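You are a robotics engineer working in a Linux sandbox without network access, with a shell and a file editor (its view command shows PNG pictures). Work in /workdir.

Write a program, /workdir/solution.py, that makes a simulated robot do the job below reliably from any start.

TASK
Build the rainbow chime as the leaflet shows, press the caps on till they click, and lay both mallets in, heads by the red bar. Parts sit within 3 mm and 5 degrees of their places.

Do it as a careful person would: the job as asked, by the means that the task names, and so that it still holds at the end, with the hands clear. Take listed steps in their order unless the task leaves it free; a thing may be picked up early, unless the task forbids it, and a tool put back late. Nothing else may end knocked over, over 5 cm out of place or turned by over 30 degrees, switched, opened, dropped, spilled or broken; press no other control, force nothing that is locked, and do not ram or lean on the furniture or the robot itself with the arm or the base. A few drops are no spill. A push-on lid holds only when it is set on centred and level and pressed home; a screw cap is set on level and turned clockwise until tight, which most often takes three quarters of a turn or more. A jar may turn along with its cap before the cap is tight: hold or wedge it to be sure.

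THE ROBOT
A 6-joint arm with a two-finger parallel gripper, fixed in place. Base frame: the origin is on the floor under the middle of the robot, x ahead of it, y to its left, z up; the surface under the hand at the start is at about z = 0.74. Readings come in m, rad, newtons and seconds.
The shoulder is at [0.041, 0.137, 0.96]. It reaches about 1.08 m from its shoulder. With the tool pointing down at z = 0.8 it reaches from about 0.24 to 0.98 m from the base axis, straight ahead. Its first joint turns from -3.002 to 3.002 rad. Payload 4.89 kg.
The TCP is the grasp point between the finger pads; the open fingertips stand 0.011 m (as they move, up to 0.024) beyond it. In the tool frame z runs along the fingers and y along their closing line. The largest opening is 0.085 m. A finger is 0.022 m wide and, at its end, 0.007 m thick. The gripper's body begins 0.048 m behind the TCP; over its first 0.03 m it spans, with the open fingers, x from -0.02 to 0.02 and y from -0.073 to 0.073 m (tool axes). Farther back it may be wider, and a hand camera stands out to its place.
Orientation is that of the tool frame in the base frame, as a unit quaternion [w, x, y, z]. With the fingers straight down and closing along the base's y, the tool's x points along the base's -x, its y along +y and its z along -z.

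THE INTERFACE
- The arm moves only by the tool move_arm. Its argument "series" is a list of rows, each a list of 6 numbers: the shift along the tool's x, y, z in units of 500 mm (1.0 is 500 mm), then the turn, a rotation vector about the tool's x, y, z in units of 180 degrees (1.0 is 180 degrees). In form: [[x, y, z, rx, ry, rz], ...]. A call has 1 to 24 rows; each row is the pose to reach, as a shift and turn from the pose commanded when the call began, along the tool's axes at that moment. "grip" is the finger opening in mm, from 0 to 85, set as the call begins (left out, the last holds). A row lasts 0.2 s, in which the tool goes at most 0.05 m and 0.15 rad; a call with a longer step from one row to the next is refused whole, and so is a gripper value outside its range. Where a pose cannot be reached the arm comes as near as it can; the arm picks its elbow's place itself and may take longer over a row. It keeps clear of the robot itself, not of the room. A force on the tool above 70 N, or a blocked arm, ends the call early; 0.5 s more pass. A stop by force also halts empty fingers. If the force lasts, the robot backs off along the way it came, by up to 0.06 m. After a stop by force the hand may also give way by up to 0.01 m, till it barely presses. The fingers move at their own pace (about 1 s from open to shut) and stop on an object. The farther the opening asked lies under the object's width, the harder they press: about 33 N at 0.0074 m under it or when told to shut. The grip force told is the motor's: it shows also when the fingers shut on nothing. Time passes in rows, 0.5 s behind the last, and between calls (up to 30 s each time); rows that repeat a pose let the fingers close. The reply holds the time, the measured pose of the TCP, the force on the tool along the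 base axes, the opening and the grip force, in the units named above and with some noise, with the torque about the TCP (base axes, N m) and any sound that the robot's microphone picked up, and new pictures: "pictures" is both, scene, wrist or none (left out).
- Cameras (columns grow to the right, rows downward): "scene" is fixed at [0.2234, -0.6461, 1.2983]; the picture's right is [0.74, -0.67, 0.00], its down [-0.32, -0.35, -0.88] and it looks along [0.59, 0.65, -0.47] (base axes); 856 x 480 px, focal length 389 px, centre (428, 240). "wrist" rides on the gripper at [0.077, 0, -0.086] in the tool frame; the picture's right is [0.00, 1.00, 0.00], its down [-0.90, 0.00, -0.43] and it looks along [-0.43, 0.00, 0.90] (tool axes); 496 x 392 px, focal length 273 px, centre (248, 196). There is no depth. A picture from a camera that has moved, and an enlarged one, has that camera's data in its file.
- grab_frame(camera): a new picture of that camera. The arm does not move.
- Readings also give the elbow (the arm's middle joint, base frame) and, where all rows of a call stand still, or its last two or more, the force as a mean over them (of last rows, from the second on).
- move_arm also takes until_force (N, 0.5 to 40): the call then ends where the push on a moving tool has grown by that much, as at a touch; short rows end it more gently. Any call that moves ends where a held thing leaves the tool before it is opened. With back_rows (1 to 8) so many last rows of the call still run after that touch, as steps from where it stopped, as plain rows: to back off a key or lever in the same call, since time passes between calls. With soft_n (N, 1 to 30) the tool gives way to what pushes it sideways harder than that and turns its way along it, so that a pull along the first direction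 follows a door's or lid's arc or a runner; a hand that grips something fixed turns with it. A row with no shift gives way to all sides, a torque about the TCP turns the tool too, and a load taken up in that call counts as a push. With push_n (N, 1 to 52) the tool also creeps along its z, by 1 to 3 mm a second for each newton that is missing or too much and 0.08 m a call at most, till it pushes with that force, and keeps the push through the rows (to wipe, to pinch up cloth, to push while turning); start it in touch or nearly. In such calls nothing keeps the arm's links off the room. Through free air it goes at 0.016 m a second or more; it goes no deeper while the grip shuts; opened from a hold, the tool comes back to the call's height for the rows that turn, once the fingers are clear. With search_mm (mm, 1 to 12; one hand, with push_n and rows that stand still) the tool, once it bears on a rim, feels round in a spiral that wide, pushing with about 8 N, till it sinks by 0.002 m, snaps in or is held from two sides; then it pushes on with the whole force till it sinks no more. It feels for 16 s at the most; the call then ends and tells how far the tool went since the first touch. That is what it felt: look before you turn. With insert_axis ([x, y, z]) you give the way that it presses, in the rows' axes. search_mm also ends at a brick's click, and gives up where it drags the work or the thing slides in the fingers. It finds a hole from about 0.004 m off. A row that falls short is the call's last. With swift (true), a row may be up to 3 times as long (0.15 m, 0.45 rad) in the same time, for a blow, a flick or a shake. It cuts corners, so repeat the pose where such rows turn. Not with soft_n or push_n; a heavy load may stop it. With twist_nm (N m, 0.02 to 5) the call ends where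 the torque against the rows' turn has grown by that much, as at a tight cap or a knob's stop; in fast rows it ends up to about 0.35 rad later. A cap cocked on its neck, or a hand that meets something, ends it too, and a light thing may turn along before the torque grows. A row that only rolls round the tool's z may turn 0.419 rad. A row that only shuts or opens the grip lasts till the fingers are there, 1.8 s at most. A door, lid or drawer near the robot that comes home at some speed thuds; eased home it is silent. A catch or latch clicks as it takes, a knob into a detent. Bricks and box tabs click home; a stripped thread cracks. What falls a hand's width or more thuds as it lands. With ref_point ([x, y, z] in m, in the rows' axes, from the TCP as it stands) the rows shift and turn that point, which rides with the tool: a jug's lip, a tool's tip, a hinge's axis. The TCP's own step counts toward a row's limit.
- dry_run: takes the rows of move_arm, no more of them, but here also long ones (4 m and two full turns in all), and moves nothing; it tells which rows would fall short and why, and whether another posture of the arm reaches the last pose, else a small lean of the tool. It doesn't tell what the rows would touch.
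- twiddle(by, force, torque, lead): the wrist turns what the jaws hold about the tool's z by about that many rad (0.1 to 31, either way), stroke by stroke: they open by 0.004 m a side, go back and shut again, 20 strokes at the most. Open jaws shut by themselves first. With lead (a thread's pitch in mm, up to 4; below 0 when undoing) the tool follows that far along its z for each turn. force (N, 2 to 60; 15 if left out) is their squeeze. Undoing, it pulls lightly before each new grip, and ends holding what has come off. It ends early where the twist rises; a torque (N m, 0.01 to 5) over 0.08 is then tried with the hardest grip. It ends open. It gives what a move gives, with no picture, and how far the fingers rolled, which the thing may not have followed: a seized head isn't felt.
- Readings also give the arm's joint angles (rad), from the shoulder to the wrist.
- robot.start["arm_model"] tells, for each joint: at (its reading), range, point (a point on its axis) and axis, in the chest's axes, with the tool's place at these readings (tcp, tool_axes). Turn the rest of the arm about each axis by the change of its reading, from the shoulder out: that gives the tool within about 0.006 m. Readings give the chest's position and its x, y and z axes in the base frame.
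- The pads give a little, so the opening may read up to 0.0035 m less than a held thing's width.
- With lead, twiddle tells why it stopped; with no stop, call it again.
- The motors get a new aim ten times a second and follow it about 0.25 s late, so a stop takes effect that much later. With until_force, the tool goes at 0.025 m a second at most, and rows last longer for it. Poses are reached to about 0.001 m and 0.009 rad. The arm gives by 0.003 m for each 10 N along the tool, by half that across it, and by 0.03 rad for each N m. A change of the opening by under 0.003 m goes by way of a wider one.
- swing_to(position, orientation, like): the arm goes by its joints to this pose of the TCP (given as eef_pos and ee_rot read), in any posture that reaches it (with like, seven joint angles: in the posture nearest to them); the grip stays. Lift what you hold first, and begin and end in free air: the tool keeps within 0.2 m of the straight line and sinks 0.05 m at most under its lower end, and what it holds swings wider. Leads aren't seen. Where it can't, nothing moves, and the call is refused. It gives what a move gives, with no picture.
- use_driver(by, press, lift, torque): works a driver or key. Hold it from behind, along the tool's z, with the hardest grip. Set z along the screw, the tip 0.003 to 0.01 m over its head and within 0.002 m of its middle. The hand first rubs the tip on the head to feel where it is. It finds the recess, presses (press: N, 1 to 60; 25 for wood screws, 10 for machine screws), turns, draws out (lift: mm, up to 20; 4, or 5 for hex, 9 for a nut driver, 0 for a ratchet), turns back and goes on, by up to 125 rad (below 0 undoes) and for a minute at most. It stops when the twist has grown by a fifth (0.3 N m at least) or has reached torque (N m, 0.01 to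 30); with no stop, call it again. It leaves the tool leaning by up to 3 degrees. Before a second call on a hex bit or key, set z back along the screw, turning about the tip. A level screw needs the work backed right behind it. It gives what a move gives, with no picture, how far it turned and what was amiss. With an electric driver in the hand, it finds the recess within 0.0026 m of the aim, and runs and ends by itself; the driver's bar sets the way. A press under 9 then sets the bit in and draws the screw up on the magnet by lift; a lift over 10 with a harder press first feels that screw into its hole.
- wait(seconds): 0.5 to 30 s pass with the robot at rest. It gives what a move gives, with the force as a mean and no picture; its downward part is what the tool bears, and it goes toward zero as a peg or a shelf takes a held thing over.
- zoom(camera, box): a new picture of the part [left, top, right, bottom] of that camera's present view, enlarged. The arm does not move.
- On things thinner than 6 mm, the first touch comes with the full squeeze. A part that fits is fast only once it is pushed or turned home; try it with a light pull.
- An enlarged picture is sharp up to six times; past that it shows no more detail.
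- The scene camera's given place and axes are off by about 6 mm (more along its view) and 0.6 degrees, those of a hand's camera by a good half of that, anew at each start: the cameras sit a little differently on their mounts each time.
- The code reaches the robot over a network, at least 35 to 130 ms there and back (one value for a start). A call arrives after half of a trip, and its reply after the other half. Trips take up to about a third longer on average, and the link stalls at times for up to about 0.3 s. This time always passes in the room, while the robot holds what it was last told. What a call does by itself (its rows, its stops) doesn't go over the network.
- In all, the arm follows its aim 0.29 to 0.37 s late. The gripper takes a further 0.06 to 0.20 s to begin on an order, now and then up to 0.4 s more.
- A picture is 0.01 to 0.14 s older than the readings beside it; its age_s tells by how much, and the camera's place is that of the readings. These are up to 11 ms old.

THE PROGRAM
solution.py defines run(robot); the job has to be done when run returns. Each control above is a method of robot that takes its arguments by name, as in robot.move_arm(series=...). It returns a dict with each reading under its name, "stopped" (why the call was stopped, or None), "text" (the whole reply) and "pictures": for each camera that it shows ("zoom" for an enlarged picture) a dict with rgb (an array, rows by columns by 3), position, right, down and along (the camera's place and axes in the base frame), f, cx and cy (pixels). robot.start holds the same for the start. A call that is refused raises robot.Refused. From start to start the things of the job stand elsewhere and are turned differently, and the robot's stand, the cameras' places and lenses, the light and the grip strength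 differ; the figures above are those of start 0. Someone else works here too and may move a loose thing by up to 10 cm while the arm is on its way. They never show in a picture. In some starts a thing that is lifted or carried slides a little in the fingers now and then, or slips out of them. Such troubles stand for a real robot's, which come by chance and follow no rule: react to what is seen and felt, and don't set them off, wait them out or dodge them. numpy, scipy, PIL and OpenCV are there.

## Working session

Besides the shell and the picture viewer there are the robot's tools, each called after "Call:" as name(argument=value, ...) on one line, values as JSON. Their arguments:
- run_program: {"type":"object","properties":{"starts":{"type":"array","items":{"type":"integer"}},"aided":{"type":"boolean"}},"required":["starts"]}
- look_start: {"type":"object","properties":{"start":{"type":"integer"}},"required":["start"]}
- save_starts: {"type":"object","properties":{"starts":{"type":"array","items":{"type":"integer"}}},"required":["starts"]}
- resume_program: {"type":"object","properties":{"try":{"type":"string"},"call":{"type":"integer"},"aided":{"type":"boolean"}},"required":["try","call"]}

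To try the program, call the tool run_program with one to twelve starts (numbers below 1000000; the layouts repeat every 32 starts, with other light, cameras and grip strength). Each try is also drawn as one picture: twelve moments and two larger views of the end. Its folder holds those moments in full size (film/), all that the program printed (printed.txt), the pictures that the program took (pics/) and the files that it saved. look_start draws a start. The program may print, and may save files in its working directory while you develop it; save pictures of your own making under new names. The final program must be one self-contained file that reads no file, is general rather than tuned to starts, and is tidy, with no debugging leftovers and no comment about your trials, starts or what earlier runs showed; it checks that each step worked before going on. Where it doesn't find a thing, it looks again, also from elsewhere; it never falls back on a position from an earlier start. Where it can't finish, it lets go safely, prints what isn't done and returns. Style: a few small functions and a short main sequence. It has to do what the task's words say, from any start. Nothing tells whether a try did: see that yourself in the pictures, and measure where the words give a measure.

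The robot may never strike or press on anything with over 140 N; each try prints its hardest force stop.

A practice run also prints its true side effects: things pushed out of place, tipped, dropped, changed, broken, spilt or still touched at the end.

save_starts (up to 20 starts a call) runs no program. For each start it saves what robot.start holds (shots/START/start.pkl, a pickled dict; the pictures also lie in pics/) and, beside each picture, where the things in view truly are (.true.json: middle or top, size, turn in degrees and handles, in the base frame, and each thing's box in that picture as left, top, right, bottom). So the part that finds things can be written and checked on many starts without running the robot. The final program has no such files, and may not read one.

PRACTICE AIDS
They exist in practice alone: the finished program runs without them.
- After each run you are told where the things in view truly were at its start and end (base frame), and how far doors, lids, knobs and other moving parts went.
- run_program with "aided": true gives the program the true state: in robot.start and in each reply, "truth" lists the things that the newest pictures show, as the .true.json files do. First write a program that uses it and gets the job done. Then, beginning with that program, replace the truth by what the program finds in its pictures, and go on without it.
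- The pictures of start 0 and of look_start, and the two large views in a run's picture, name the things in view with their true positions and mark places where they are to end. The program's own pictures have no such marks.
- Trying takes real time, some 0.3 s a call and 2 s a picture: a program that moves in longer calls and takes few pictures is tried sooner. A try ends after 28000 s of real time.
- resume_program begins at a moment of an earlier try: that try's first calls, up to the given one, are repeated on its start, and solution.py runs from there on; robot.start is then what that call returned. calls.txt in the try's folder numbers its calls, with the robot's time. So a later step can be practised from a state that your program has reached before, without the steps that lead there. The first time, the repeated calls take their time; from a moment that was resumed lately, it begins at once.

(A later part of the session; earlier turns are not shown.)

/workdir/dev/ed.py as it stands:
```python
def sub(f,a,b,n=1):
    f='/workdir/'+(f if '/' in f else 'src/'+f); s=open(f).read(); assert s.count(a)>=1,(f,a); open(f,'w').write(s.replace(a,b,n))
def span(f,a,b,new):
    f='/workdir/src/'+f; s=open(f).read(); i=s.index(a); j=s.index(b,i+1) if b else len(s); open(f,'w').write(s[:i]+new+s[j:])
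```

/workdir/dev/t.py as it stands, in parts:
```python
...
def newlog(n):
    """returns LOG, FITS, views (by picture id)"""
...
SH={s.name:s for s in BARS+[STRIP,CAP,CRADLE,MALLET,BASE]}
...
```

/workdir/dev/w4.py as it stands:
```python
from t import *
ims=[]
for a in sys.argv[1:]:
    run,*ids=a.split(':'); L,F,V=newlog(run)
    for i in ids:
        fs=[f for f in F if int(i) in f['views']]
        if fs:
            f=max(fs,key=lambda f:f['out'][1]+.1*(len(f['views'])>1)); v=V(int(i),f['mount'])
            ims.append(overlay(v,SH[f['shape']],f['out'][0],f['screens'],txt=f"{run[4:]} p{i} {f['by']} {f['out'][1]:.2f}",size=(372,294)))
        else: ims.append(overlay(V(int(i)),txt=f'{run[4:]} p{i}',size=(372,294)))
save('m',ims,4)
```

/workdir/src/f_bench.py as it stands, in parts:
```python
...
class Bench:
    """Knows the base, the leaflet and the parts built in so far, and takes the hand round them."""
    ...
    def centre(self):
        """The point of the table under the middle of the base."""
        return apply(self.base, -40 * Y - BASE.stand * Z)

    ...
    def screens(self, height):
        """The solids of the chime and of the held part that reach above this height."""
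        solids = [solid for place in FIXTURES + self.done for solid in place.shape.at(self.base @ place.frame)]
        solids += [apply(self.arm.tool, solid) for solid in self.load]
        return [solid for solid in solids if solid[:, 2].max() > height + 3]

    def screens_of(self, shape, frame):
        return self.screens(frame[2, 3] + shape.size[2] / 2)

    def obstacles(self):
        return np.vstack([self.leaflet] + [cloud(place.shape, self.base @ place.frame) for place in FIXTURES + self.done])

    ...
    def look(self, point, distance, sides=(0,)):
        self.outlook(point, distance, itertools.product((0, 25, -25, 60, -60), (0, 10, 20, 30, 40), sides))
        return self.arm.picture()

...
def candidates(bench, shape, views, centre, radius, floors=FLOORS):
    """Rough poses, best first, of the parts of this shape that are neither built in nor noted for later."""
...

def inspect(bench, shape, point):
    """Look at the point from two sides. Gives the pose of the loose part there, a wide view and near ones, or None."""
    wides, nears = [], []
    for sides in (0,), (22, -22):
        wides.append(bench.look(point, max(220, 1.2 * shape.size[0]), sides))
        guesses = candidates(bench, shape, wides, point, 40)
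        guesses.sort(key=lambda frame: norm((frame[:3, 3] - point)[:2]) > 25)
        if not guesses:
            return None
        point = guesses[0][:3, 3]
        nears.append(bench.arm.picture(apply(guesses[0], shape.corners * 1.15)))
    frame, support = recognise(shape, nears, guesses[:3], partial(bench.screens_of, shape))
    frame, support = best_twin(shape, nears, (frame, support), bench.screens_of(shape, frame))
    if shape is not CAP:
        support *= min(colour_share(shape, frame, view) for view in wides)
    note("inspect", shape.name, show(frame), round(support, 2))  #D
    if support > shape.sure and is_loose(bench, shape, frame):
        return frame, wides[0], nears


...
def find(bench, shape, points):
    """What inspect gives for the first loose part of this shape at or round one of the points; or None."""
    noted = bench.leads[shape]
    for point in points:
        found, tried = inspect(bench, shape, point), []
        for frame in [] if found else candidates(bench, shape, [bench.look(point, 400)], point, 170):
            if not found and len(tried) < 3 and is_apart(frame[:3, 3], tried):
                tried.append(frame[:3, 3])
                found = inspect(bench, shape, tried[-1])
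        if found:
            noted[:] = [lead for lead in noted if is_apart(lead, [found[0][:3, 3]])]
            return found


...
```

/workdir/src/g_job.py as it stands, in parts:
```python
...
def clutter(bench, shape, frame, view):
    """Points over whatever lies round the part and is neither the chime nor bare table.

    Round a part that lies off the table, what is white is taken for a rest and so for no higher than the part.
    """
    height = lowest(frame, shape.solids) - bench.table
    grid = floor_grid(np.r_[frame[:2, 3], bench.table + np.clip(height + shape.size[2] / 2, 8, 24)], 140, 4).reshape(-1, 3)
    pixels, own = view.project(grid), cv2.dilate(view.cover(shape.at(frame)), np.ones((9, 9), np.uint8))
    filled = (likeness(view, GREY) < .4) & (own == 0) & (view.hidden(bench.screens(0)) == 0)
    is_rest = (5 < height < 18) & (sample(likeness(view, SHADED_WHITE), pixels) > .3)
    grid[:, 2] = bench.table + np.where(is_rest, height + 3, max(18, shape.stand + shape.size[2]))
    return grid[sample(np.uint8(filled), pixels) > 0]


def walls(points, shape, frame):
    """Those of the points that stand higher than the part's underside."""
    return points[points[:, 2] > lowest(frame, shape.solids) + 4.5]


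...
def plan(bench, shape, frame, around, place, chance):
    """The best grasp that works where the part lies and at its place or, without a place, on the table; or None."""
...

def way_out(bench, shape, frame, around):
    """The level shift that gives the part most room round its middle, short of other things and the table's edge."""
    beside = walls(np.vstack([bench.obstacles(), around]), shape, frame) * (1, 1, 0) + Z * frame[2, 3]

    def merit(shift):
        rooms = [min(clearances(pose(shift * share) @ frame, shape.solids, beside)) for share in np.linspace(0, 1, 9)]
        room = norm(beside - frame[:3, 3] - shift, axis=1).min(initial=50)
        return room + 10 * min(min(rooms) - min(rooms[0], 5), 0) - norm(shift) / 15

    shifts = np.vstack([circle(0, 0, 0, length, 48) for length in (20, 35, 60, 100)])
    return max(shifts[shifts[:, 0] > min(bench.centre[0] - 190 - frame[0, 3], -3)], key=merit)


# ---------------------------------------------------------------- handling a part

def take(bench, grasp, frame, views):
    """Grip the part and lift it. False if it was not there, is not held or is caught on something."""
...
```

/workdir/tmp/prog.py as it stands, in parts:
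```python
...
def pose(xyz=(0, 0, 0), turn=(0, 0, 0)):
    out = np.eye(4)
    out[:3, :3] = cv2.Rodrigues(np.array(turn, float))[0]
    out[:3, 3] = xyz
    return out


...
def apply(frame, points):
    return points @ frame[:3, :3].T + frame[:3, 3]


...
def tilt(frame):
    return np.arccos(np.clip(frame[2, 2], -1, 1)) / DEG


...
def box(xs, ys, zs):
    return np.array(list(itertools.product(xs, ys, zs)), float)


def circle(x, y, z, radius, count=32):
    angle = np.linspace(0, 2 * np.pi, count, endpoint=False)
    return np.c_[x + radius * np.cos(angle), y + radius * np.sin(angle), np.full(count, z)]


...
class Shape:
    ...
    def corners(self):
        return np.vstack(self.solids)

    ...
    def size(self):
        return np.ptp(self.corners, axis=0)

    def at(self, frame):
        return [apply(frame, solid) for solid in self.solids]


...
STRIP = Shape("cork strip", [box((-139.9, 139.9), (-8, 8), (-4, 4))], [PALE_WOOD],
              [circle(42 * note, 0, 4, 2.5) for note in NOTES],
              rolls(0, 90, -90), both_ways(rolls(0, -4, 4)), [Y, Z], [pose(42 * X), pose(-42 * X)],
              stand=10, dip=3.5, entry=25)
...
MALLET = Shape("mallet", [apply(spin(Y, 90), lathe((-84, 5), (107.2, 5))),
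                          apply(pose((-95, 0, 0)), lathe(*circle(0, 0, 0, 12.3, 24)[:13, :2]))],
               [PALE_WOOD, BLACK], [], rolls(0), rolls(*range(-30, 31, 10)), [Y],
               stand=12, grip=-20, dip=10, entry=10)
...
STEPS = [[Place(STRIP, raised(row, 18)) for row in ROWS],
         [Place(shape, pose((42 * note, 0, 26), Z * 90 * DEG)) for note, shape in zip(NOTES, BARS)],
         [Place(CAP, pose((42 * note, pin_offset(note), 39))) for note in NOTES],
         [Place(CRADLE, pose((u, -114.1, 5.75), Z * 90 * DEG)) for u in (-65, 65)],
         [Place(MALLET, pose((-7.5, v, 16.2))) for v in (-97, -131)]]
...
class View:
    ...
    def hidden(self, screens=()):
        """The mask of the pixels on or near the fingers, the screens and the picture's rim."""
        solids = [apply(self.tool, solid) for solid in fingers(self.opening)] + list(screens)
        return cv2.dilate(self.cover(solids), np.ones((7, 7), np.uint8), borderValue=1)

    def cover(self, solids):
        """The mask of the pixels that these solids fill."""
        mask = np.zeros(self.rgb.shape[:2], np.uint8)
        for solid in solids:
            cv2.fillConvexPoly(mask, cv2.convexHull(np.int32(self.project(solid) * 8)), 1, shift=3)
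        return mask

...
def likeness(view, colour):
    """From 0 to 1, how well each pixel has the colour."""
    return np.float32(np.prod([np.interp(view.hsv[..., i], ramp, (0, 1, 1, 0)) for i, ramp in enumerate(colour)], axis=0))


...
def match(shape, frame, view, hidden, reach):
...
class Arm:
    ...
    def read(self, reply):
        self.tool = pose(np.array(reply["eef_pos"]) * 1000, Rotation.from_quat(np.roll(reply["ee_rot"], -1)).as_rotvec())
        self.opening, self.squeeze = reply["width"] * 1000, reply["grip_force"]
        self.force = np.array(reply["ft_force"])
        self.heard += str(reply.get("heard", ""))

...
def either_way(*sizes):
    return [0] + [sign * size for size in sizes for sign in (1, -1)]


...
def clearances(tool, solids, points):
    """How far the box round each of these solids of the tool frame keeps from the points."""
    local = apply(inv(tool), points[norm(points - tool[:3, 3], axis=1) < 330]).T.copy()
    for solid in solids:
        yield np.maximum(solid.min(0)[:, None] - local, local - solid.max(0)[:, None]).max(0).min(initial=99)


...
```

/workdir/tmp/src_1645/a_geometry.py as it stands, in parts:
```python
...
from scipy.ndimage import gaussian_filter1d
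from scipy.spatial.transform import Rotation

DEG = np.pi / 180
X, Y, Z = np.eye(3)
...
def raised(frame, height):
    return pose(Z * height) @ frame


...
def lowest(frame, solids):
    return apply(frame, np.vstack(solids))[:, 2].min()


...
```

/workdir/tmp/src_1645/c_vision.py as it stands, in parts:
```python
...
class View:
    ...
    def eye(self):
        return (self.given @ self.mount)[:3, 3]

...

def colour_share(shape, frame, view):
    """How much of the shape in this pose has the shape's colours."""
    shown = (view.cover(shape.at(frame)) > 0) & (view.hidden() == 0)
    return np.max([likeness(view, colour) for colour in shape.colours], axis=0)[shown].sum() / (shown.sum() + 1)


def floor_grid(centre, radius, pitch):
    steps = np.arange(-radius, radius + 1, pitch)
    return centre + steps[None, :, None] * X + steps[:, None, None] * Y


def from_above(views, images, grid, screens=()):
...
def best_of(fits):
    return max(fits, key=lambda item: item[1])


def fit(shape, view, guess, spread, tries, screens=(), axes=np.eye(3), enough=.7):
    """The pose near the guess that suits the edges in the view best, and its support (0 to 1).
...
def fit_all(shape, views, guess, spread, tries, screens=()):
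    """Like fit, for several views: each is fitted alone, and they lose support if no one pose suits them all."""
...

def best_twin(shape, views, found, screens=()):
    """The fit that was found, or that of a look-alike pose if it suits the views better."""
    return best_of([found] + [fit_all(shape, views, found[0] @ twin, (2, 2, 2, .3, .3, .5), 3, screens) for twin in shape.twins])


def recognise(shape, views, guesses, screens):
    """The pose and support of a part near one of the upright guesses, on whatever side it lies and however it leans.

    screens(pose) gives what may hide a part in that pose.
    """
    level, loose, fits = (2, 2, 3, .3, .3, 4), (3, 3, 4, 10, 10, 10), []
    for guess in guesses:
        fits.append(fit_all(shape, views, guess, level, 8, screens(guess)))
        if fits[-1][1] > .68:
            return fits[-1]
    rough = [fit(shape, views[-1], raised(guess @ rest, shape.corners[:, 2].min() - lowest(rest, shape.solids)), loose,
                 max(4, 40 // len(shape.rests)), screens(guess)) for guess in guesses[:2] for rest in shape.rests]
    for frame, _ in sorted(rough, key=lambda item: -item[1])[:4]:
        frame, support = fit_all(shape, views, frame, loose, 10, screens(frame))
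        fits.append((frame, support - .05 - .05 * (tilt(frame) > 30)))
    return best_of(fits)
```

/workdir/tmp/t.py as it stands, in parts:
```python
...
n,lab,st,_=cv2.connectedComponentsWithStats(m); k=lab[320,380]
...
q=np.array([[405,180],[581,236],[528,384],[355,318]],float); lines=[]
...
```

```bash
cd /workdir; for r in runs/022_start71 runs/022_start38; do echo == $r; grep -E "DROP|inspect cork|plan cork.*(True|False) \[|drag|blocked|STOP|HEARD| park " $r/notes.txt | grep -v "it sank" | sed -E 's/ +/ /g' | cut -c1-100 | head -34; done; cd dev; python w4.py 022_start71:25:27:29:33:37:41:45:53
```

```text
== runs/022_start71
 53.0 c42 p22 inspect cork strip [ 712. -117.5 753.4 -0. -0.3 -0.1] 0.68
 53.0 c42 p22 plan cork strip True [ 712. -117.5 774.6 -0. 0. -0.1] [0. 1. 0.] 0.1 0.6
 69.6 c53 p24 DROP cork strip [ 8. -36. 0.]
 75.3 c60 p28 inspect cork strip [ 679.1 -140.2 757.4 -92.3 -0.2 177.9] 0.6
 75.3 c60 p28 plan cork strip False [ 610.7 -141.7 779.3 10.6 11.8 0.1] [-0. -0. -1.] 11.4 25.8
 92.6 c70 p33 inspect cork strip [587. 72.3 761.7 77.7 0.1 86.9] 0.4
 106.9 c78 p38 inspect cork strip [583.1 -1.3 760.5 80.3 0.3 86.8] 0.43
 106.9 c78 p38 plan cork strip False [582.6 0.4 783.5 -1.7 12. 86.5] [-0. -0. -1.] 4.1 16.7
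 122.9 c84 p39 blocked on the way down [ 0.33 -0.13 -6.29]
 131.3 c92 p43 inspect cork strip [574.7 1.9 790.6 74.8 -2.3 87.7] 0.37
 144.1 c100 p48 inspect cork strip [584.5 25.8 761.2 80.7 0.7 86.7] 0.36
 153.7 c106 p52 inspect cork strip [582.3 25.2 767.2 77.9 2.8 86. ] 0.37
 163.1 c112 p56 inspect cork strip [582.2 -14.2 761.5 81.3 0.5 86.8] 0.32
 172.3 c118 p60 inspect cork strip [896.1 132.5 756.2 83. -5. 82.4] 0.4
 185.6 c126 p65 inspect cork strip [882.3 64.2 754.8 0. 0.3 78.9] 0.16
 195.8 c132 p69 inspect cork strip [743. 257.2 752.4 95.6 -0.7 169.1] 0.2
 205.7 c138 p73 inspect cork strip [887.3 90.1 754.9 0.1 0.2 79. ] 0.16
 216.5 c144 p77 inspect cork strip [ 712.1 -164.3 753. 0.1 -0.1 0.1] 0.66
 216.5 c144 p77 plan cork strip False [ 677.1 -173.3 772.1 25.1 0. 0.1] [0. 1. 0.] 18.8 21.7
 247.4 c161 p82 inspect cork strip [ 712.5 -164.7 755. 0.1 0.3 0.1] 0.7
 247.4 c161 p82 plan cork strip True [ 677.5 -169.5 777.4 12.1 0. 0.1] [0. 1. 0.] 10.0 15.0
 276.1 c180 p87 inspect cork strip [ 712.9 -158.3 753.7 0.1 -0.2 -0.5] 0.72
 276.1 c180 p87 plan cork strip False [ 782.8 -167.9 773. -25.1 0. 179.5] [-0. -1. -0.] 20.3 27.8
 300.6 c188 p88 blocked on the way down [ 1.06 -0.48 -7.91]
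 311.2 c196 p92 inspect cork strip [ 687.8 -149.9 743. -115.1 0.2 -2. ] 0.52
 323.8 c204 p97 inspect cork strip [ 713.2 -158.1 753.5 -0. -0.2 -0.5] 0.69
 323.8 c204 p97 drag cork strip [ 713.2 -158.1 782.6 -0. 0. -30. ] [18.48 -7.65 0. ]
 341.9 c208 p97 dragged [18.46 -6.5 -0.9 ] [-2.3 0.5 6.1]
 349.1 c216 p101 inspect cork strip [ 727.4 -164.2 753.5 -0.1 -0.1 -0.4] 0.69
 349.1 c216 p101 drag cork strip [ 727.4 -164.2 782.3 -0. 0. -30. ] [ -4.57 -34.7 0. ]
 368.2 c220 p101 dragged [ -4.21 -32.88 -0.55] [0.6 2.9 5.3]
 375.4 c228 p105 inspect cork strip [ 723.5 -193. 753.7 0. -0.2 -0.4] 0.71
 375.4 c228 p105 drag cork strip [ 723.5 -193. 782.7 -0. 0. -30. ] [ -4.57 -34.7 0. ]
 394.8 c232 p105 dragged [ -3.54 -33.37 -0.97] [-0.2 2.1 5.1]
== runs/022_start38
 54.8 c42 p22 inspect cork strip [ 779. -139.2 753.5 -0.1 0.2 178.3] 0.66
 54.8 c42 p22 plan cork strip True [ 779. -139.2 774.7 0.1 0. -1.7] [-0. -1. -0.] 0.1 0.8
 73.2 c54 p24 DROP cork strip [ -2. -43. 0.]
 77.8 c60 p28 inspect cork strip [666.6 -67.6 765. 99.7 -0.3 177.9] 0.49
 77.8 c60 p28 plan cork strip False [666.9 -60.7 786.6 -17.7 0. -2. ] [0. 0. 1.] 5.1 16.8
 105.8 c78 p33 inspect cork strip [541.8 121.9 783.2 -0.1 0. 87.9] 0.14
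 120.2 c86 p38 inspect cork strip [895.8 -59.2 752.4 0. 0.1 86.6] 0.12
 130.1 c92 p42 inspect cork strip [ 576.6 57. 763.8 -112.8 -4.1 89. ] 0.4
 130.1 c92 p42 plan cork strip False [565.3 62.5 783.2 -34.4 25.5 70.8] [0. 0. 1.] 7.3 21.8
 149.7 c99 p43 park [ 579.9 -324.1 819.8 35.1 4.9 -136.6] part [ 585. -336.8 801.2 -43.3 -22.6 -157.
 174.7 c112 p47 inspect cork strip [ 657.7 -333.9 748. 74.5 0.5 31. ] 0.35
 187.4 c120 p52 inspect cork strip [ 545.4 -400.4 751.7 73.1 2.5 30.3] 0.25
 197.3 c126 p56 inspect cork strip [ 464.5 -319.4 756.2 -89.1 2.7 87.1] 0.15
 208.4 c132 p60 inspect cork strip [ 495.7 -424.6 761.5 71.5 8.5 27.3] 0.13
 219.8 c138 p64 inspect cork strip [907.1 125. 752.8 106.5 30.4 59.4] 0.38
 233.4 c146 p69 inspect cork strip [ 673.3 -328.1 743.9 -117. 1.4 30.6] 0.26
 243.1 c152 p73 inspect cork strip [905.2 86.9 751.9 -0. 0. 86.5] 0.16
 252.3 c158 p77 inspect cork strip [907. 88.9 747.5 -0.1 -0.5 86.6] 0.15
 262.8 c164 p81 inspect cork strip [ 777. -180.6 761.5 -0.1 -0.3 5.1] 0.69
 262.8 c164 p81 plan cork strip True [ 741.3 -183.8 783.5 -0.1 -6. 5.1] [0. 1. 0.] 4.0 4.8
 316.7 c198 p93 inspect cork strip [ 777.4 -186.8 753.6 0.5 0.2 178.4] 0.65
 316.7 c198 p93 plan cork strip True [ 777.4 -186.6 774.7 -0.5 0. -1.6] [-0. -1. -0.] 0.1 0.7
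 453.0 c294 p123 DROP orange bar [18. -7. -0.]
 458.1 c300 p127 drag orange bar [642.5 333.4 782. 0. 0. 15. ] [-13.05 -99.14 0. ]
 486.4 c305 p127 dragged [-13.15 -97.81 -5.57] [0.8 1.8 5. ]
 555.8 c353 p141 DROP yellow bar [-18. -7. 0.]
 561.1 c359 p145 drag yellow bar [850.4 379.2 782.1 0. 0. 15. ] [35. 0. 0.]
 581.6 c363 p145 dragged [35.12 -0.48 -0.37] [-2.7 0.3 5.8]
 867.8 c569 p216 DROP cap [ -6. -20. -0.]
1151.0 c782 p289 park [ 597.1 -260.4 760.6 0. -45. -60. ] part [ 604.7 -273.7 754.7 5.6 0. 30. ] 6
1302.6 c885 p323 DROP mallet [ 20. -12. -0.]
```

View /workdir/tmp/m.png

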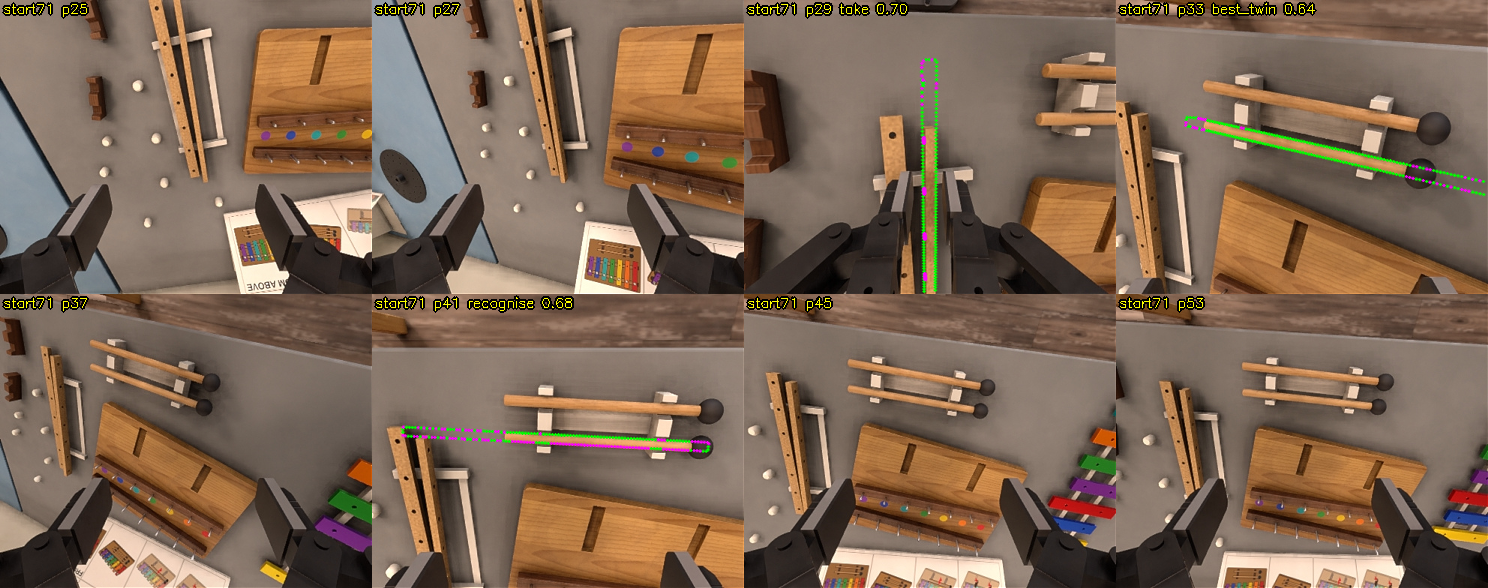

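```bash
cd /workdir; sed -n '/c144 p77 plan/,$p' runs/022_start71/notes.txt | grep -E "inspect cork|plan cork.*(True|False) \[|drag |blocked|STOP|HEARD| park |gripped|hold|pregrasp" | sed -E 's/ +/ /g' | cut -c1-112 | awk 'NR<16 || NR>20' | head -34; cd dev; cat > w10.py <<'E'
from t import *
import re
from multiprocessing import Pool
def share2(shape, frame, view):
    like = np.max([likeness(view, colour) for colour in shape.colours], axis=0)
    shown = view.cover(shape.at(frame)) > view.hidden()
    cuts = np.linspace(-.5, .5, 6) * shape.size[0]
    pieces = [shown & (view.cover([apply(frame, box(ends, *shape.size[1:, None] * (-.5, .5)))]) > 0) for ends in zip(cuts, cuts[1:])]
    v=[like[piece].mean() + .01 for piece in pieces if piece.sum() > 20] or [.01]
    return np.exp(np.mean(np.log(v)))
def share1(shape, frame, view):
    shown = (view.cover(shape.at(frame)) > 0) & (view.hidden() == 0)
    return np.max([likeness(view, colour) for colour in shape.colours], axis=0)[shown].sum() / (shown.sum() + 1)
def one(run):
    L,F,V=newlog(run); out=[]; N=open(f'/workdir/runs/{run}/notes.txt').read().split('\n')
    for k,l in enumerate(N):
        m=re.match(r'\s*\S+ c\d+ p(\d+) inspect (.*?) \[(.*)\] (\S+)',l)
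        if not m or m[2]=='cap': continue
        p=int(m[1]); s=SH[m[2]]; x=[float(a) for a in m[3].split()]
        T=pose(x[:3],Rotation.from_euler('xyz',x[3:],degrees=True).as_rotvec())
        W=[V(p-3),V(p-1)]
        a,b=[min(f(s,T,v) for v in W) for f in (share1,share2)]
        out.append((run,p,s.name,float(m[4]),a,b,tilt(T)))
    return out
runs=sorted(d.split('/')[-2] for a in sys.argv[1:] for d in glob.glob(f'/workdir/runs/{a}*/log.pkl'))
R=sum(Pool(4).map(one,runs),[]); print(len(R))
for r in R:
    new=r[3]/max(r[4],.01)*r[5]
    if max(r[3],new)>.3 and min(r[3],new)<.52: print(r[0][1:],r[1],r[2][:4],'old %.2f share %.2f new share %.2f -> %.2f tilt %.0f'%(r[3],r[4],r[5],new,r[6]))
E
python w10.py 022 021 020 017 016
```

```text
 216.5 c144 p77 plan cork strip False [ 677.1 -173.3 772.1 25.1 0. 0.1] [0. 1. 0.] 18.8 21.7
 230.4 c147 p78 pregrasp [-0.01 0.72 0.48] 0.85 [-0.19 0.39 1.03 0.24 0.17 -0.02] 0.81
 237.9 c152 p78 gripped 18.1 21.1 [ 0.16 -0.24 0.09] [-0.3 0.1 0.6]
 247.4 c161 p82 inspect cork strip [ 712.5 -164.7 755. 0.1 0.3 0.1] 0.7
 247.4 c161 p82 plan cork strip True [ 677.5 -169.5 777.4 12.1 0. 0.1] [0. 1. 0.] 10.0 15.0
 255.7 c164 p83 pregrasp [-0.25 -0.26 -0.49] 0.78 [ 0.04 -0.12 -0.8 0.48 -0.11 0.02] 0.82
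 265.6 c171 p83 gripped 8.7 21.1 [-0.49 0.16 -3.5 ] [-2.2 -1.8 16.7]
 276.1 c180 p87 inspect cork strip [ 712.9 -158.3 753.7 0.1 -0.2 -0.5] 0.72
 276.1 c180 p87 plan cork strip False [ 782.8 -167.9 773. -25.1 0. 179.5] [-0. -1. -0.] 20.3 27.8
 293.8 c184 p88 pregrasp [ 0.06 0.18 -0.22] 0.87 [ 0.1 0.07 -0.06 0.16 0.01 0.03] 0.84
 300.6 c188 p88 blocked on the way down [ 1.06 -0.48 -7.91]
 311.2 c196 p92 inspect cork strip [ 687.8 -149.9 743. -115.1 0.2 -2. ] 0.52
 323.8 c204 p97 inspect cork strip [ 713.2 -158.1 753.5 -0. -0.2 -0.5] 0.69
 323.8 c204 p97 drag cork strip [ 713.2 -158.1 782.6 -0. 0. -30. ] [18.48 -7.65 0. ]
 349.1 c216 p101 inspect cork strip [ 727.4 -164.2 753.5 -0.1 -0.1 -0.4] 0.69
 433.2 c253 p113 inspect cork strip [ 797.5 -251.1 753.7 -0. -0.2 0.5] 0.69
 433.2 c253 p113 drag cork strip [ 797.5 -251.1 782.8 -0. 0. -30. ] [ 17.32 -10. 0. ]
 457.5 c265 p117 inspect cork strip [ 811.5 -260.1 754.1 -0.1 -0.1 0.6] 0.67
 457.5 c265 p117 plan cork strip False [ 741.6 -269.8 773.2 -24.9 0. -179.4] [-0. -1. -0.] 25.2 32.7
 473.3 c268 p118 pregrasp [0.7 0.18 0.01] 0.86 [ 0.37 0.13 0.02 0.14 -0.1 -0.01] 0.81
 480.9 c273 p118 gripped 17.8 20.7 [ 0.97 -0.83 -0.33] [0.2 2.1 4.4]
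 494.1 c282 p122 inspect cork strip [ 812.1 -260.1 753.9 -0.1 -0.1 0.7] 0.67
 494.1 c282 p122 plan cork strip False [ 777.2 -267.8 773.8 19.9 0. 0.7] [0. 1. 0.] 23.2 26.5
 505.6 c285 p123 pregrasp [-0.17 0.41 -0.13] 0.8 [-0.14 0.16 0.22 0.02 0.12 0. ] 0.8
 511.8 c289 p123 blocked on the way down [-1.92 0.35 -7.91]
 518.4 c297 p127 inspect cork strip [ 812.1 -258.9 753.9 -0.1 -0.1 0.2] 0.67
 518.4 c297 p127 plan cork strip False [ 735.2 -265.3 775.1 -19.2 33.5 169.3] [-0. -1. -0.] 20.7 26.9
 534.3 c301 p128 pregrasp [ 0.05 0.45 -0.11] 0.83 [-0.01 0.24 0.33 0.17 -0.01 0.01] 0.81
 542.8 c307 p128 gripped 17.1 20.8 [ 0.17 0.03 -1.78] [-0.7 -0.7 6.7]
 544.7 c308 p128 park [663.7 293.9 870.8 0. 6. 40. ] part [ 620.4 257.5 812.4 -16. 28.9 -140. ] 33
 550.2 c310 p128 STOP stopped in row 18: the held thing left the tool; the commanded pose is now the measured on
564
16_start33 28 cork old 0.37 share 0.38 new share 0.39 -> 0.39 tilt 0
16_start33 33 cork old 0.43 share 0.52 new share 0.47 -> 0.39 tilt 102
16_start33 49 cork old 0.33 share 0.59 new share 0.38 -> 0.22 tilt 1
16_start33 63 cork old 0.35 share 0.34 new share 0.35 -> 0.36 tilt 0
16_start33 72 cork old 0.43 share 0.33 new share 0.33 -> 0.43 tilt 0
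16_start33 76 cork old 0.43 share 0.87 new share 0.83 -> 0.41 tilt 92
16_start33 80 cork old 0.38 share 0.31 new share 0.33 -> 0.40 tilt 1
16_start33 85 cork old 0.43 share 0.44 new share 0.45 -> 0.44 tilt 77
16_start33 89 cork old 0.46 share 0.74 new share 0.34 -> 0.21 tilt 96
16_start33 94 cork old 0.41 share 0.56 new share 0.32 -> 0.24 tilt 80
16_start33 99 cork old 0.54 share 0.70 new share 0.35 -> 0.27 tilt 84
16_start33 104 cork old 0.42 share 0.50 new share 0.38 -> 0.33 tilt 95
16_start33 109 cork old 0.54 share 0.62 new share 0.34 -> 0.30 tilt 85
16_start33 113 cork old 0.33 share 0.53 new share 0.52 -> 0.32 tilt 0
16_start33 117 cork old 0.53 share 0.70 new share 0.34 -> 0.25 tilt 82
16_start33 127 cork old 0.38 share 0.71 new share 0.72 -> 0.39 tilt 0
16_start33 131 cork old 0.39 share 0.55 new share 0.49 -> 0.35 tilt 125
16_start33 135 cork old 0.35 share 0.32 new share 0.33 -> 0.36 tilt 0
16_start33 139 cork old 0.36 share 0.35 new share 0.36 -> 0.38 tilt 0
16_start33 144 cork old 0.40 share 0.64 new share 0.47 -> 0.30 tilt 85
16_start33 156 cork old 0.43 share 0.11 new share 0.08 -> 0.33 tilt 123
16_start33 170 cork old 0.47 share 0.91 new share 0.88 -> 0.46 tilt 90
16_start33 175 cork old 0.47 share 0.90 new share 0.89 -> 0.46 tilt 90
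16_start33 466 crad old 0.43 share 0.93 new share 0.95 -> 0.44 tilt 90
16_start33 475 crad old 0.28 share 0.38 new share 0.42 -> 0.31 tilt 1
16_start33 480 crad old 0.30 share 0.14 new share 0.15 -> 0.31 tilt 0
16_start33 484 crad old 0.31 share 0.41 new share 0.42 -> 0.32 tilt 32
16_start33 492 crad old 0.42 share 0.15 new share 0.15 -> 0.43 tilt 95
16_start33 501 crad old 0.33 share 0.40 new share 0.45 -> 0.37 tilt 1
16_start33 505 crad old 0.42 share 0.07 new share 0.08 -> 0.44 tilt 3
16_start33 528 crad old 0.40 share 0.39 new share 0.42 -> 0.43 tilt 1
16_start33 532 crad old 0.49 share 0.05 new share 0.04 -> 0.38 tilt 178
16_start33 537 crad old 0.31 share 0.13 new share 0.13 -> 0.30 tilt 165
16_start33 542 crad old 0.39 share 0.20 new share 0.19 -> 0.37 tilt 160
16_start33 546 crad old 0.40 share 0.15 new share 0.16 -> 0.43 tilt 1
16_start33 550 crad old 0.38 share 0.40 new share 0.43 -> 0.41 tilt 1
16_start33 568 crad old 0.39 share 0.17 new share 0.16 -> 0.37 tilt 170
16_start33 576 crad old 0.41 share 0.25 new share 0.25 -> 0.41 tilt 92
16_start33 590 crad old 0.38 share 0.17 new share 0.18 -> 0.40 tilt 1
16_start33 598 crad old 0.29 share 0.15 new share 0.16 -> 0.32 tilt 29
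16_start33 607 crad old 0.40 share 0.21 new share 0.23 -> 0.45 tilt 1
16_start33 611 crad old 0.36 share 0.37 new share 0.42 -> 0.41 tilt 1
16_start33 626 crad old 0.34 share 0.17 new share 0.18 -> 0.37 tilt 4
16_start33 647 crad old 0.36 share 0.35 new share 0.35 -> 0.36 tilt 7
16_start33 652 crad old 0.42 share 0.32 new share 0.33 -> 0.43 tilt 171
16_start33 656 crad old 0.45 share 0.31 new share 0.31 -> 0.45 tilt 155
16_start33 662 crad old 0.60 share 0.06 new share 0.04 -> 0.42 tilt 0
16_start33 670 crad old 0.37 share 0.24 new share 0.24 -> 0.37 tilt 91
16_start33 679 crad old 0.42 share 0.13 new share 0.13 -> 0.42 tilt 79
16_start33 687 crad old 0.36 share 0.01 new share 0.01 -> 0.47 tilt 15
16_start33 708 crad old 0.45 share 0.95 new share 0.97 -> 0.46 tilt 93
16_start33 717 crad old 0.44 share 0.94 new share 0.96 -> 0.45 tilt 91
16_start33 725 crad old 0.31 share 0.13 new share 0.06 -> 0.16 tilt 1
16_start33 730 crad old 0.41 share 0.19 new share 0.20 -> 0.45 tilt 0
16_start33 734 crad old 0.33 share 0.40 new share 0.45 -> 0.37 tilt 1
16_start33 751 crad old 0.40 share 0.46 new share 0.50 -> 0.43 tilt 27
16_start33 756 crad old 0.38 share 0.28 new share 0.28 -> 0.39 tilt 26
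16_start33 760 crad old 0.37 share 0.39 new share 0.38 -> 0.36 tilt 102
16_start33 764 crad old 0.46 share 0.28 new share 0.28 -> 0.47 tilt 156
16_start33 768 crad old 0.40 share 0.92 new share 0.94 -> 0.41 tilt 88
16_start33 773 crad old 0.31 share 0.17 new share 0.18 -> 0.32 tilt 2
16_start33 777 crad old 0.43 share 0.91 new share 0.93 -> 0.44 tilt 97
16_start33 781 crad old 0.36 share 0.15 new share 0.15 -> 0.36 tilt 158
16_start33 808 crad old 0.37 share 0.18 new share 0.19 -> 0.40 tilt 1
16_start33 825 crad old 0.38 share 0.38 new share 0.39 -> 0.39 tilt 138
16_start33 830 crad old 0.34 share 0.35 new share 0.36 -> 0.36 tilt 138
16_start33 834 crad old 0.38 share 0.32 new share 0.33 -> 0.39 tilt 155
16_start33 838 crad old 0.42 share 0.43 new share 0.43 -> 0.43 tilt 73
16_start33 842 crad old 0.45 share 0.95 new share 0.96 -> 0.46 tilt 90
16_start33 847 crad old 0.41 share 0.16 new share 0.18 -> 0.45 tilt 1
16_start33 851 crad old 0.44 share 0.95 new share 0.97 -> 0.45 tilt 93
16_start41 303 mall old 0.42 share 0.56 new share 0.33 -> 0.24 tilt 2
17_start33 49 cork old 0.51 share 0.94 new share 0.95 -> 0.52 tilt 153
17_start40 36 cork old 0.49 share 0.88 new share 0.89 -> 0.50 tilt 0
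17_start42 28 cork old 0.36 share 0.94 new share 0.95 -> 0.36 tilt 1
21_start71 83 oran old 0.43 share 0.51 new share 0.33 -> 0.27 tilt 17
22_start38 28 cork old 0.49 share 0.90 new share 0.91 -> 0.50 tilt 100
22_start38 42 cork old 0.40 share 0.62 new share 0.35 -> 0.23 tilt 113
22_start38 47 cork old 0.35 share 0.63 new share 0.33 -> 0.18 tilt 75
22_start38 64 cork old 0.38 share 0.82 new share 0.83 -> 0.38 tilt 104
22_start71 33 cork old 0.40 share 0.62 new share 0.35 -> 0.23 tilt 78
22_start71 38 cork old 0.43 share 0.65 new share 0.46 -> 0.31 tilt 80
22_start71 43 cork old 0.37 share 0.63 new share 0.46 -> 0.27 tilt 75
22_start71 48 cork old 0.36 share 0.67 new share 0.35 -> 0.19 tilt 81
22_start71 52 cork old 0.37 share 0.65 new share 0.37 -> 0.21 tilt 78
22_start71 56 cork old 0.32 share 0.64 new share 0.49 -> 0.25 tilt 81
22_start71 60 cork old 0.40 share 0.62 new share 0.60 -> 0.38 tilt 83
22_start71 92 cork old 0.52 share 0.71 new share 0.71 -> 0.52 tilt 115
```

```bash
cd /workdir/dev; python w4.py 022_start71:74:78:84:94:98:102:110:119:124 021_start71:80:83:84
```

```text
(no output)
```

View /workdir/tmp/m.png

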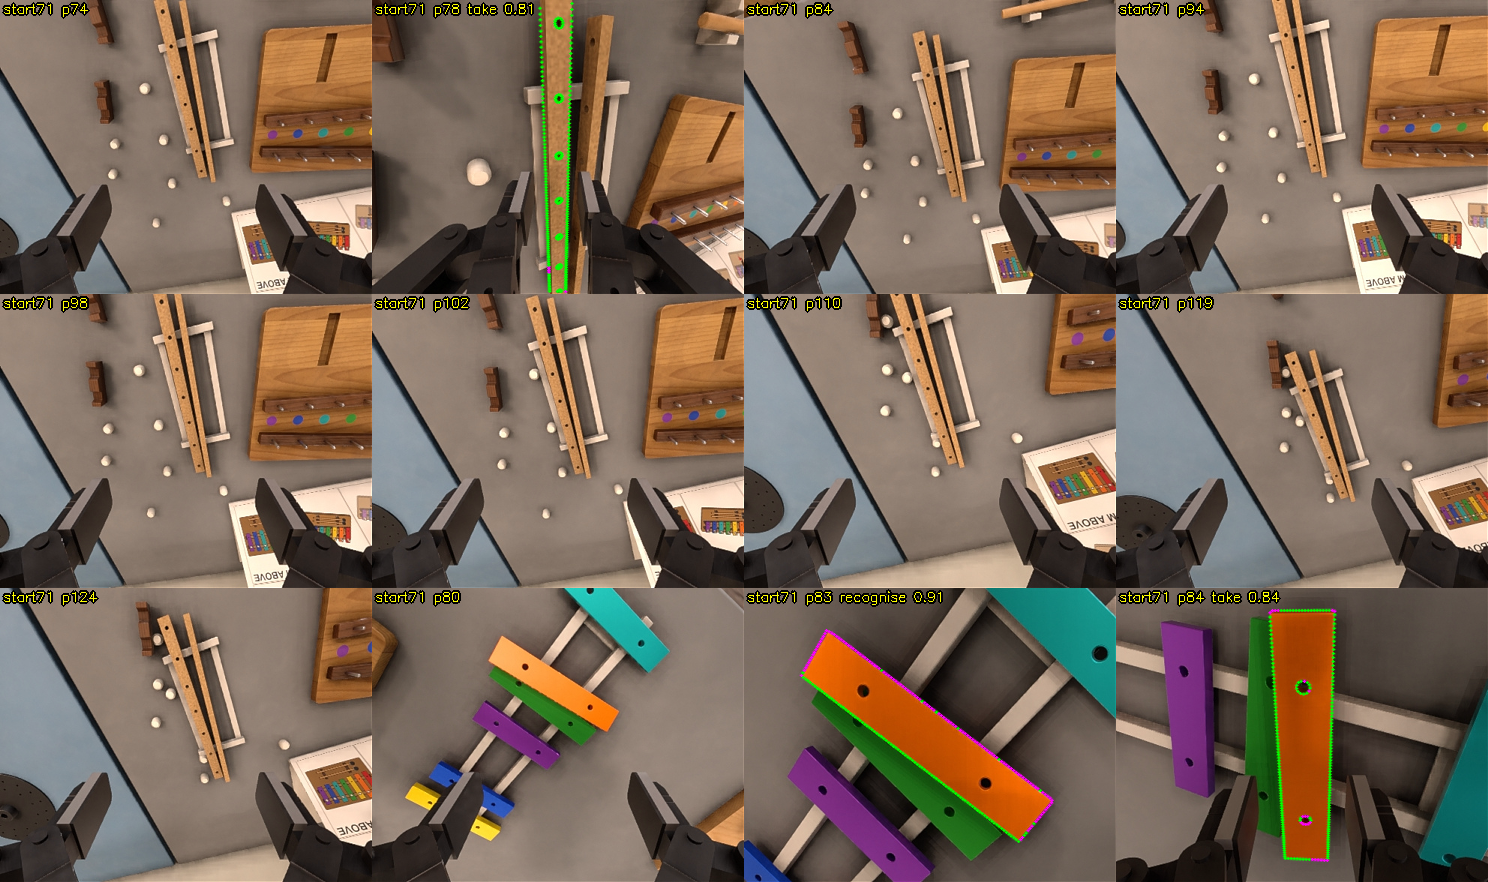

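```bash
cd /workdir/dev; python - <<'E'
from ed import *
span('c_vision.py','def colour_share(','def floor_grid(','''def colour_share(shape, frame, view):
    """How much of the shape in this pose has the shape's colours. Each fifth of a long one must have them."""
    like = np.max([likeness(view, colour) for colour in shape.colours], axis=0)
    shown = view.cover(shape.at(frame)) > view.hidden()
    cuts = np.linspace(-.5, .5, 6 if shape in (STRIP, MALLET) else 2)
    pieces = [apply(frame, box(ends, (-.5, .5), (-.5, .5)) * shape.size) for ends in zip(cuts, cuts[1:])]
    shares = [like[shown & (view.cover([piece]) > 0)] for piece in pieces]
    return gmean([share.mean() + .01 for share in shares if len(share) > 20] or [.01])


''')
sub('a_geometry.py','from scipy.spatial.transform import Rotation\n','from scipy.spatial.transform import Rotation\nfrom scipy.stats import gmean\n')
span('c_vision.py','''    level, loose, fits = (2, 2, 3''','''    return best_of(fits)
''','''    def refined(guess, spread, tries):
        return best_twin(shape, views, fit_all(shape, views, guess, spread, tries, screens(guess)), screens(guess))

    level, loose, fits = (2, 2, 3, .3, .3, 4), (3, 3, 4, 10, 10, 10), []
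    for guess in guesses:
        fits.append(refined(guess, level, 8))
        if fits[-1][1] > .68:
            return fits[-1]
    rough = [fit(shape, views[-1], raised(guess @ rest, shape.corners[:, 2].min() - lowest(rest, shape.solids)), loose,
                 max(4, 40 // len(shape.rests)), screens(guess)) for guess in guesses[:2] for rest in shape.rests]
    for frame, _ in sorted(rough, key=lambda item: -item[1])[:4]:
        frame, support = refined(frame, loose, 10)
        fits.append((frame, support - .05 - .05 * (tilt(frame) > 30)))
''')
sub('f_bench.py','''    frame, support = best_twin(shape, nears, (frame, support), bench.screens_of(shape, frame))
''','')
sub('f_bench.py','def inspect(bench, shape, point):','def inspect(bench, shape, point, sides):')
sub('f_bench.py','''    for sides in (0,), (22, -22):
        wides.append(bench.look(point, max(220, 1.2 * shape.size[0]), sides))
''','''    for side in sides:
        wides.append(bench.look(point, max(220, 1.2 * shape.size[0]), (side, -side)))
''')
sub('f_bench.py','inspect(bench, shape, point), []','inspect(bench, shape, point, (0, 22)), []')
sub('f_bench.py','inspect(bench, shape, tried[-1])','inspect(bench, shape, tried[-1], (8, -18))')
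sub('f_bench.py','''    def obstacles(self):''','''    def is_on_rest(self, shape, frame):
        return 5 < lowest(frame, shape.solids) - self.table < 15

    def obstacles(self):''')
sub('g_job.py','is_rest = (5 < height < 18) & (','is_rest = bench.is_on_rest(shape, frame) & (')
sub('g_job.py','Round a part that lies off the table, what is white is taken for a rest and so for no higher than the part.','Round a part on a rest, what is white is taken for that rest, which is no higher than the part.')
span('g_job.py','def way_out(','''

# ---------------------------------------------------------------- handling''','''def way_out(bench, shape, frame, around):
    """The level shift that gives most room to grip the part, short of other things and of the table's edge."""
    beside = walls(np.vstack([bench.obstacles(), around]), shape, frame) * (1, 1, 0) + Z * frame[2, 3]
    shifts = np.vstack([circle(0, 0, 0, length, 48) for length in (20, 35, 60, 100)])
    grips = [0]
    if shape in (STRIP, MALLET) and bench.is_on_rest(shape, frame):    # pushed sideways, it would take the rest along
        shifts, grips = np.outer((40, -40, 70, -70, 100, -100), frame[:3, 0] * (1, 1, 0)), either_way(shape.size[0] / 4)

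    def merit(shift):
        gaps = [min(clearances(pose(shift * share) @ frame, shape.solids, beside)) for share in np.linspace(0, 1, 9)]
        room = max(norm(beside - apply(frame, X * grip) - shift, axis=1).min(initial=50) for grip in grips)
        return room + 10 * min(min(gaps) - min(gaps[0], 5), 0) - norm(shift) / 15

    return max(shifts, key=lambda shift: merit(shift) - 999 * (shift[0] < min(bench.centre[0] - 190 - frame[0, 3], -5)))
''')
E
grep -n "def recognise" -A26 ../src/c_vision.py | tail -6; grep -n "def way_out" -A22 ../src/g_job.py | tail -9; cat > w11.py <<'E'
from t import *
from types import SimpleNamespace as NS
import re
# redo an inspection from its logged pictures
for a in sys.argv[1:]:
    run,name,*ps=a.split(':'); L,F,V=newlog(run); shape=[s for n,s in SH.items() if n.startswith(name)][0]
    for p in map(int,ps):
        b=Bench(NS(holding=False,tool=np.eye(4))); b.base=[f for f in F if f['shape']=='base' and f['out'][1]>.5 and f['views'][0]<p][-1]['out'][0]
        k=[i for i,s in enumerate(STEPS) if any(q.shape is shape for q in s)][0]; b.done=[q for s in STEPS[:k] for q in s]
        W,N=[V(p-3),V(p-1)],[V(p-2),V(p)]
        pt=[f for f in F if f['views']==[p-2,p]][0]['guess'][:3,3]
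        g=candidates(b,shape,W,pt,40); g.sort(key=lambda f: norm((f[:3,3]-pt)[:2])>25)
        T,s=recognise(shape,N,g[:3],partial(b.screens_of,shape)); sh=min(colour_share(shape,T,v) for v in W)
        around=clutter(b,shape,T,W[0]); place=[q for q in STEPS[k] if q.shape is shape][0]
        d=tilt(T)<35 and plan(b,shape,T,around,place,0); g=d or plan(b,shape,T,around,None,0)
        print(run,p,T[:3,3].round(),round(tilt(T)),'fit %.2f share %.2f -> %.2f'%(s,sh,s*sh),'direct' if d else 'aside' if g else 'none',g and (round(g.cost),g.hold[:3,3].round()),'way',way_out(b,shape,T,around).round())
E
sed -i 's/^prog.note=.*/prog.note=lambda *a: print(*a) if VERB else None\nprog.show=lambda T: T[:3,3]/' t.py; python w11.py 022_start71:cork:28:33:38:77:87:92:97:101 022_start38:cork:28:42:81 021_start71:orange:83 021_start37:cork:28 021_start44:cork:28
```

```text
273-    rough = [fit(shape, views[-1], raised(guess @ rest, shape.corners[:, 2].min() - lowest(rest, shape.solids)), loose,
274-                 max(4, 40 // len(shape.rests)), screens(guess)) for guess in guesses[:2] for rest in shape.rests]
275-    for frame, _ in sorted(rough, key=lambda item: -item[1])[:4]:
276-        frame, support = refined(frame, loose, 10)
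277-        fits.append((frame, support - .05 - .05 * (tilt(frame) > 30)))
278-    return best_of(fits)
84-
85-
86-# ---------------------------------------------------------------- handling a part
87-
88-def take(bench, grasp, frame, views):
89-    """Grip the part and lift it. False if it was not there, is not held or is caught on something."""
90-    arm, shape, tool = bench.arm, grasp.shape, frame @ inv(grasp.hold)
91-    if not (bench.travel(tool @ BACK, grasp.width + PLAY) and arm.creep(tool @ BACK, 10, 25)):
92-        return False
022_start71 28 [ 678. -140.  757.] 92 fit 0.78 share 0.70 -> 0.55 aside (9, array([-70.,   0.,  20.])) way [-70.   3.   0.]
022_start71 33 [586.  64. 762.] 103 fit 0.50 share 0.35 -> 0.17 aside (3, array([ 1.,  0., 21.])) way [ 2. 40. -0.]
022_start71 38 [588.  90. 760.] 115 fit 0.56 share 0.34 -> 0.19 aside (3, array([-4.,  0., 22.])) way [ 2. 40.  0.]
022_start71 77 [ 712. -164.  753.] 0 fit 0.79 share 0.85 -> 0.67 none None way [-100.   -0.   -0.]
022_start71 87 [ 713. -158.  754.] 0 fit 0.82 share 0.90 -> 0.74 none None way [-100.    1.   -0.]
022_start71 92 [ 713. -158.  755.] 0 fit 0.78 share 0.92 -> 0.72 direct (7, array([-68.,   0.,  30.])) way [-40.   0.   0.]
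022_start71 97 [ 713. -158.  754.] 0 fit 0.79 share 0.90 -> 0.71 none None way [-100.    1.   -0.]
022_start71 101 [ 727. -164.  753.] 0 fit 0.79 share 0.89 -> 0.71 none None way [-100.    1.   -0.]
022_start38 28 [704. -69. 756.] 96 fit 0.47 share 0.91 -> 0.43 none None way [-70.   3.   0.]
022_start38 42 [577.  14. 756.] 82 fit 0.60 share 0.54 -> 0.32 aside (3, array([ 0.,  0., 20.])) way [  3. 100.   0.]
022_start38 81 [ 777. -181.  761.] 0 fit 0.77 share 0.89 -> 0.69 direct (1, array([-0.,  0., 23.])) way [20.  0.  0.]
021_start71 83 [648. 423. 760.] 17 fit 0.83 share 0.52 -> 0.43 direct (0, array([ 0., -0., 19.])) way [-50. -87.   0.]
021_start37 28 [740. -71. 748.] 40 fit 0.79 share 0.89 -> 0.70 none None way [-39.   7.   0.]
021_start44 28 [ 787. -179.  744.] 0 fit 0.78 share 0.88 -> 0.69 none None way [-35.   0.   0.]
```

```bash
cd /workdir/dev; python - <<'E'
from ed import *
span('c_vision.py','def best_twin(','def recognise(','''def best_twin(shape, views, found, screens=()):
    """The fit that was found, or that of a look-alike pose if its edges and colours suit the views better."""
    twins = [fit_all(shape, views, found[0] @ twin, (2, 2, 2, .3, .3, .5), 3, screens) for twin in shape.twins]
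    if not twins:
        return found
    return max([found] + twins, key=lambda item: item[1] * sum(colour_share(shape, item[0], view) for view in views))


''')
E
python w11.py 022_start71:cork:22:28:33:38:77 022_start38:cork:28:42:81 021_start37:cork:28 021_start44:cork:28; python w4.py 022_start38:25:26:28:29 022_start71:26:28; cat > w12.py <<'E'
from t import *
from multiprocessing import Pool
def one(run):
    L,F,V=newlog(run); out=[]
    for f in F:
        if f['by']=='is_seated' and f['shape']=='cork strip':
            v=V(f['views'][0],f['mount']); T=f['out'][0]
            c=[f['out']]+[fit_all(STRIP,[v],T@t,(2,2,2,.3,.3,.5),3) for t in STRIP.twins]
            out.append(' '.join('%.2f*%.2f'%(s,colour_share(STRIP,t,v)) for t,s in c))
    return run+' | '+' | '.join(out)
runs=sorted(d.split('/')[-2] for a in sys.argv[1:] for d in glob.glob(f'/workdir/runs/{a}*/log.pkl'))
for s in Pool(4).map(one,runs): print(s)
E
python w12.py 020 021 022
```

```text
022_start71 22 [ 712. -118.  753.] 0 fit 0.79 share 0.87 -> 0.69 direct (0, array([-0.,  0., 21.])) way [-100.    0.   -0.]
022_start71 28 [ 678. -140.  757.] 92 fit 0.78 share 0.70 -> 0.55 aside (9, array([-70.,   0.,  20.])) way [-70.   3.   0.]
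022_start71 33 [587.  76. 763.] 77 fit 0.54 share 0.35 -> 0.19 aside (3, array([-0., -0., 20.])) way [ 2. 40.  0.]
022_start71 38 [586.  50. 760.] 79 fit 0.52 share 0.59 -> 0.31 aside (3, array([ 0.,  0., 20.])) way [ 4. 70.  0.]
022_start71 77 [ 712. -164.  753.] 0 fit 0.79 share 0.85 -> 0.67 none None way [-100.   -0.   -0.]
022_start38 28 [705. -69. 756.] 96 fit 0.48 share 0.91 -> 0.43 none None way [-70.   3.  -0.]
022_start38 42 [577.  14. 756.] 82 fit 0.60 share 0.54 -> 0.32 aside (3, array([ 0.,  0., 20.])) way [  3. 100.   0.]
022_start38 81 [ 777. -181.  761.] 0 fit 0.78 share 0.89 -> 0.69 direct (1, array([ 0., -0., 23.])) way [20.  0.  0.]
021_start37 28 [740. -71. 748.] 40 fit 0.79 share 0.89 -> 0.70 none None way [-39.   7.   0.]
021_start44 28 [ 787. -179.  744.] 0 fit 0.78 share 0.88 -> 0.69 none None way [-35.   0.   0.]
020_start65 | 0.77*0.98 0.55*0.86 0.51*0.88 | 0.79*0.99 0.58*0.87 0.53*0.90
020_start68 | 0.78*0.98 0.55*0.85 0.50*0.86 | 0.82*0.99 0.62*0.87 0.61*0.88
020_start71 | 0.76*0.88 0.54*0.75 0.52*0.77 | 0.81*0.99 0.56*0.89 0.57*0.86
020_start74 | 0.79*0.97 0.57*0.85 0.56*0.84 | 0.83*0.98 0.55*0.86 0.57*0.87
021_start34 | 0.80*0.98 0.58*0.86 0.63*0.89 | 0.83*0.97 0.61*0.85 0.65*0.87
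021_start37 | 0.78*0.97 0.56*0.84 0.54*0.85 | 0.82*0.97 0.64*0.84 0.57*0.87
021_start44 | 0.75*0.86 0.54*0.73 0.50*0.75 | 0.79*0.99 0.57*0.88 0.51*0.89
021_start71 | 0.49*0.69 0.51*0.50 0.80*0.89 | 0.59*0.75 0.56*0.58 0.81*0.95 | 0.78*0.99 0.48*0.80 0.46*0.80 | 0.76*0.90 0.57*0.77 0.55*0.79 | 0.82*0.99 0.58*0.89 0.59*0.86
022_start34 | 0.81*0.98 0.60*0.86 0.58*0.89 | 0.83*0.98 0.59*0.85 0.62*0.87
022_start38 | 0.74*0.96 0.52*0.84 0.51*0.85 | 0.81*0.99 0.60*0.88 0.56*0.87
022_start45 | 0.79*0.95 0.56*0.83 0.53*0.84 | 0.82*0.98 0.63*0.86 0.56*0.88
022_start71 | 
```

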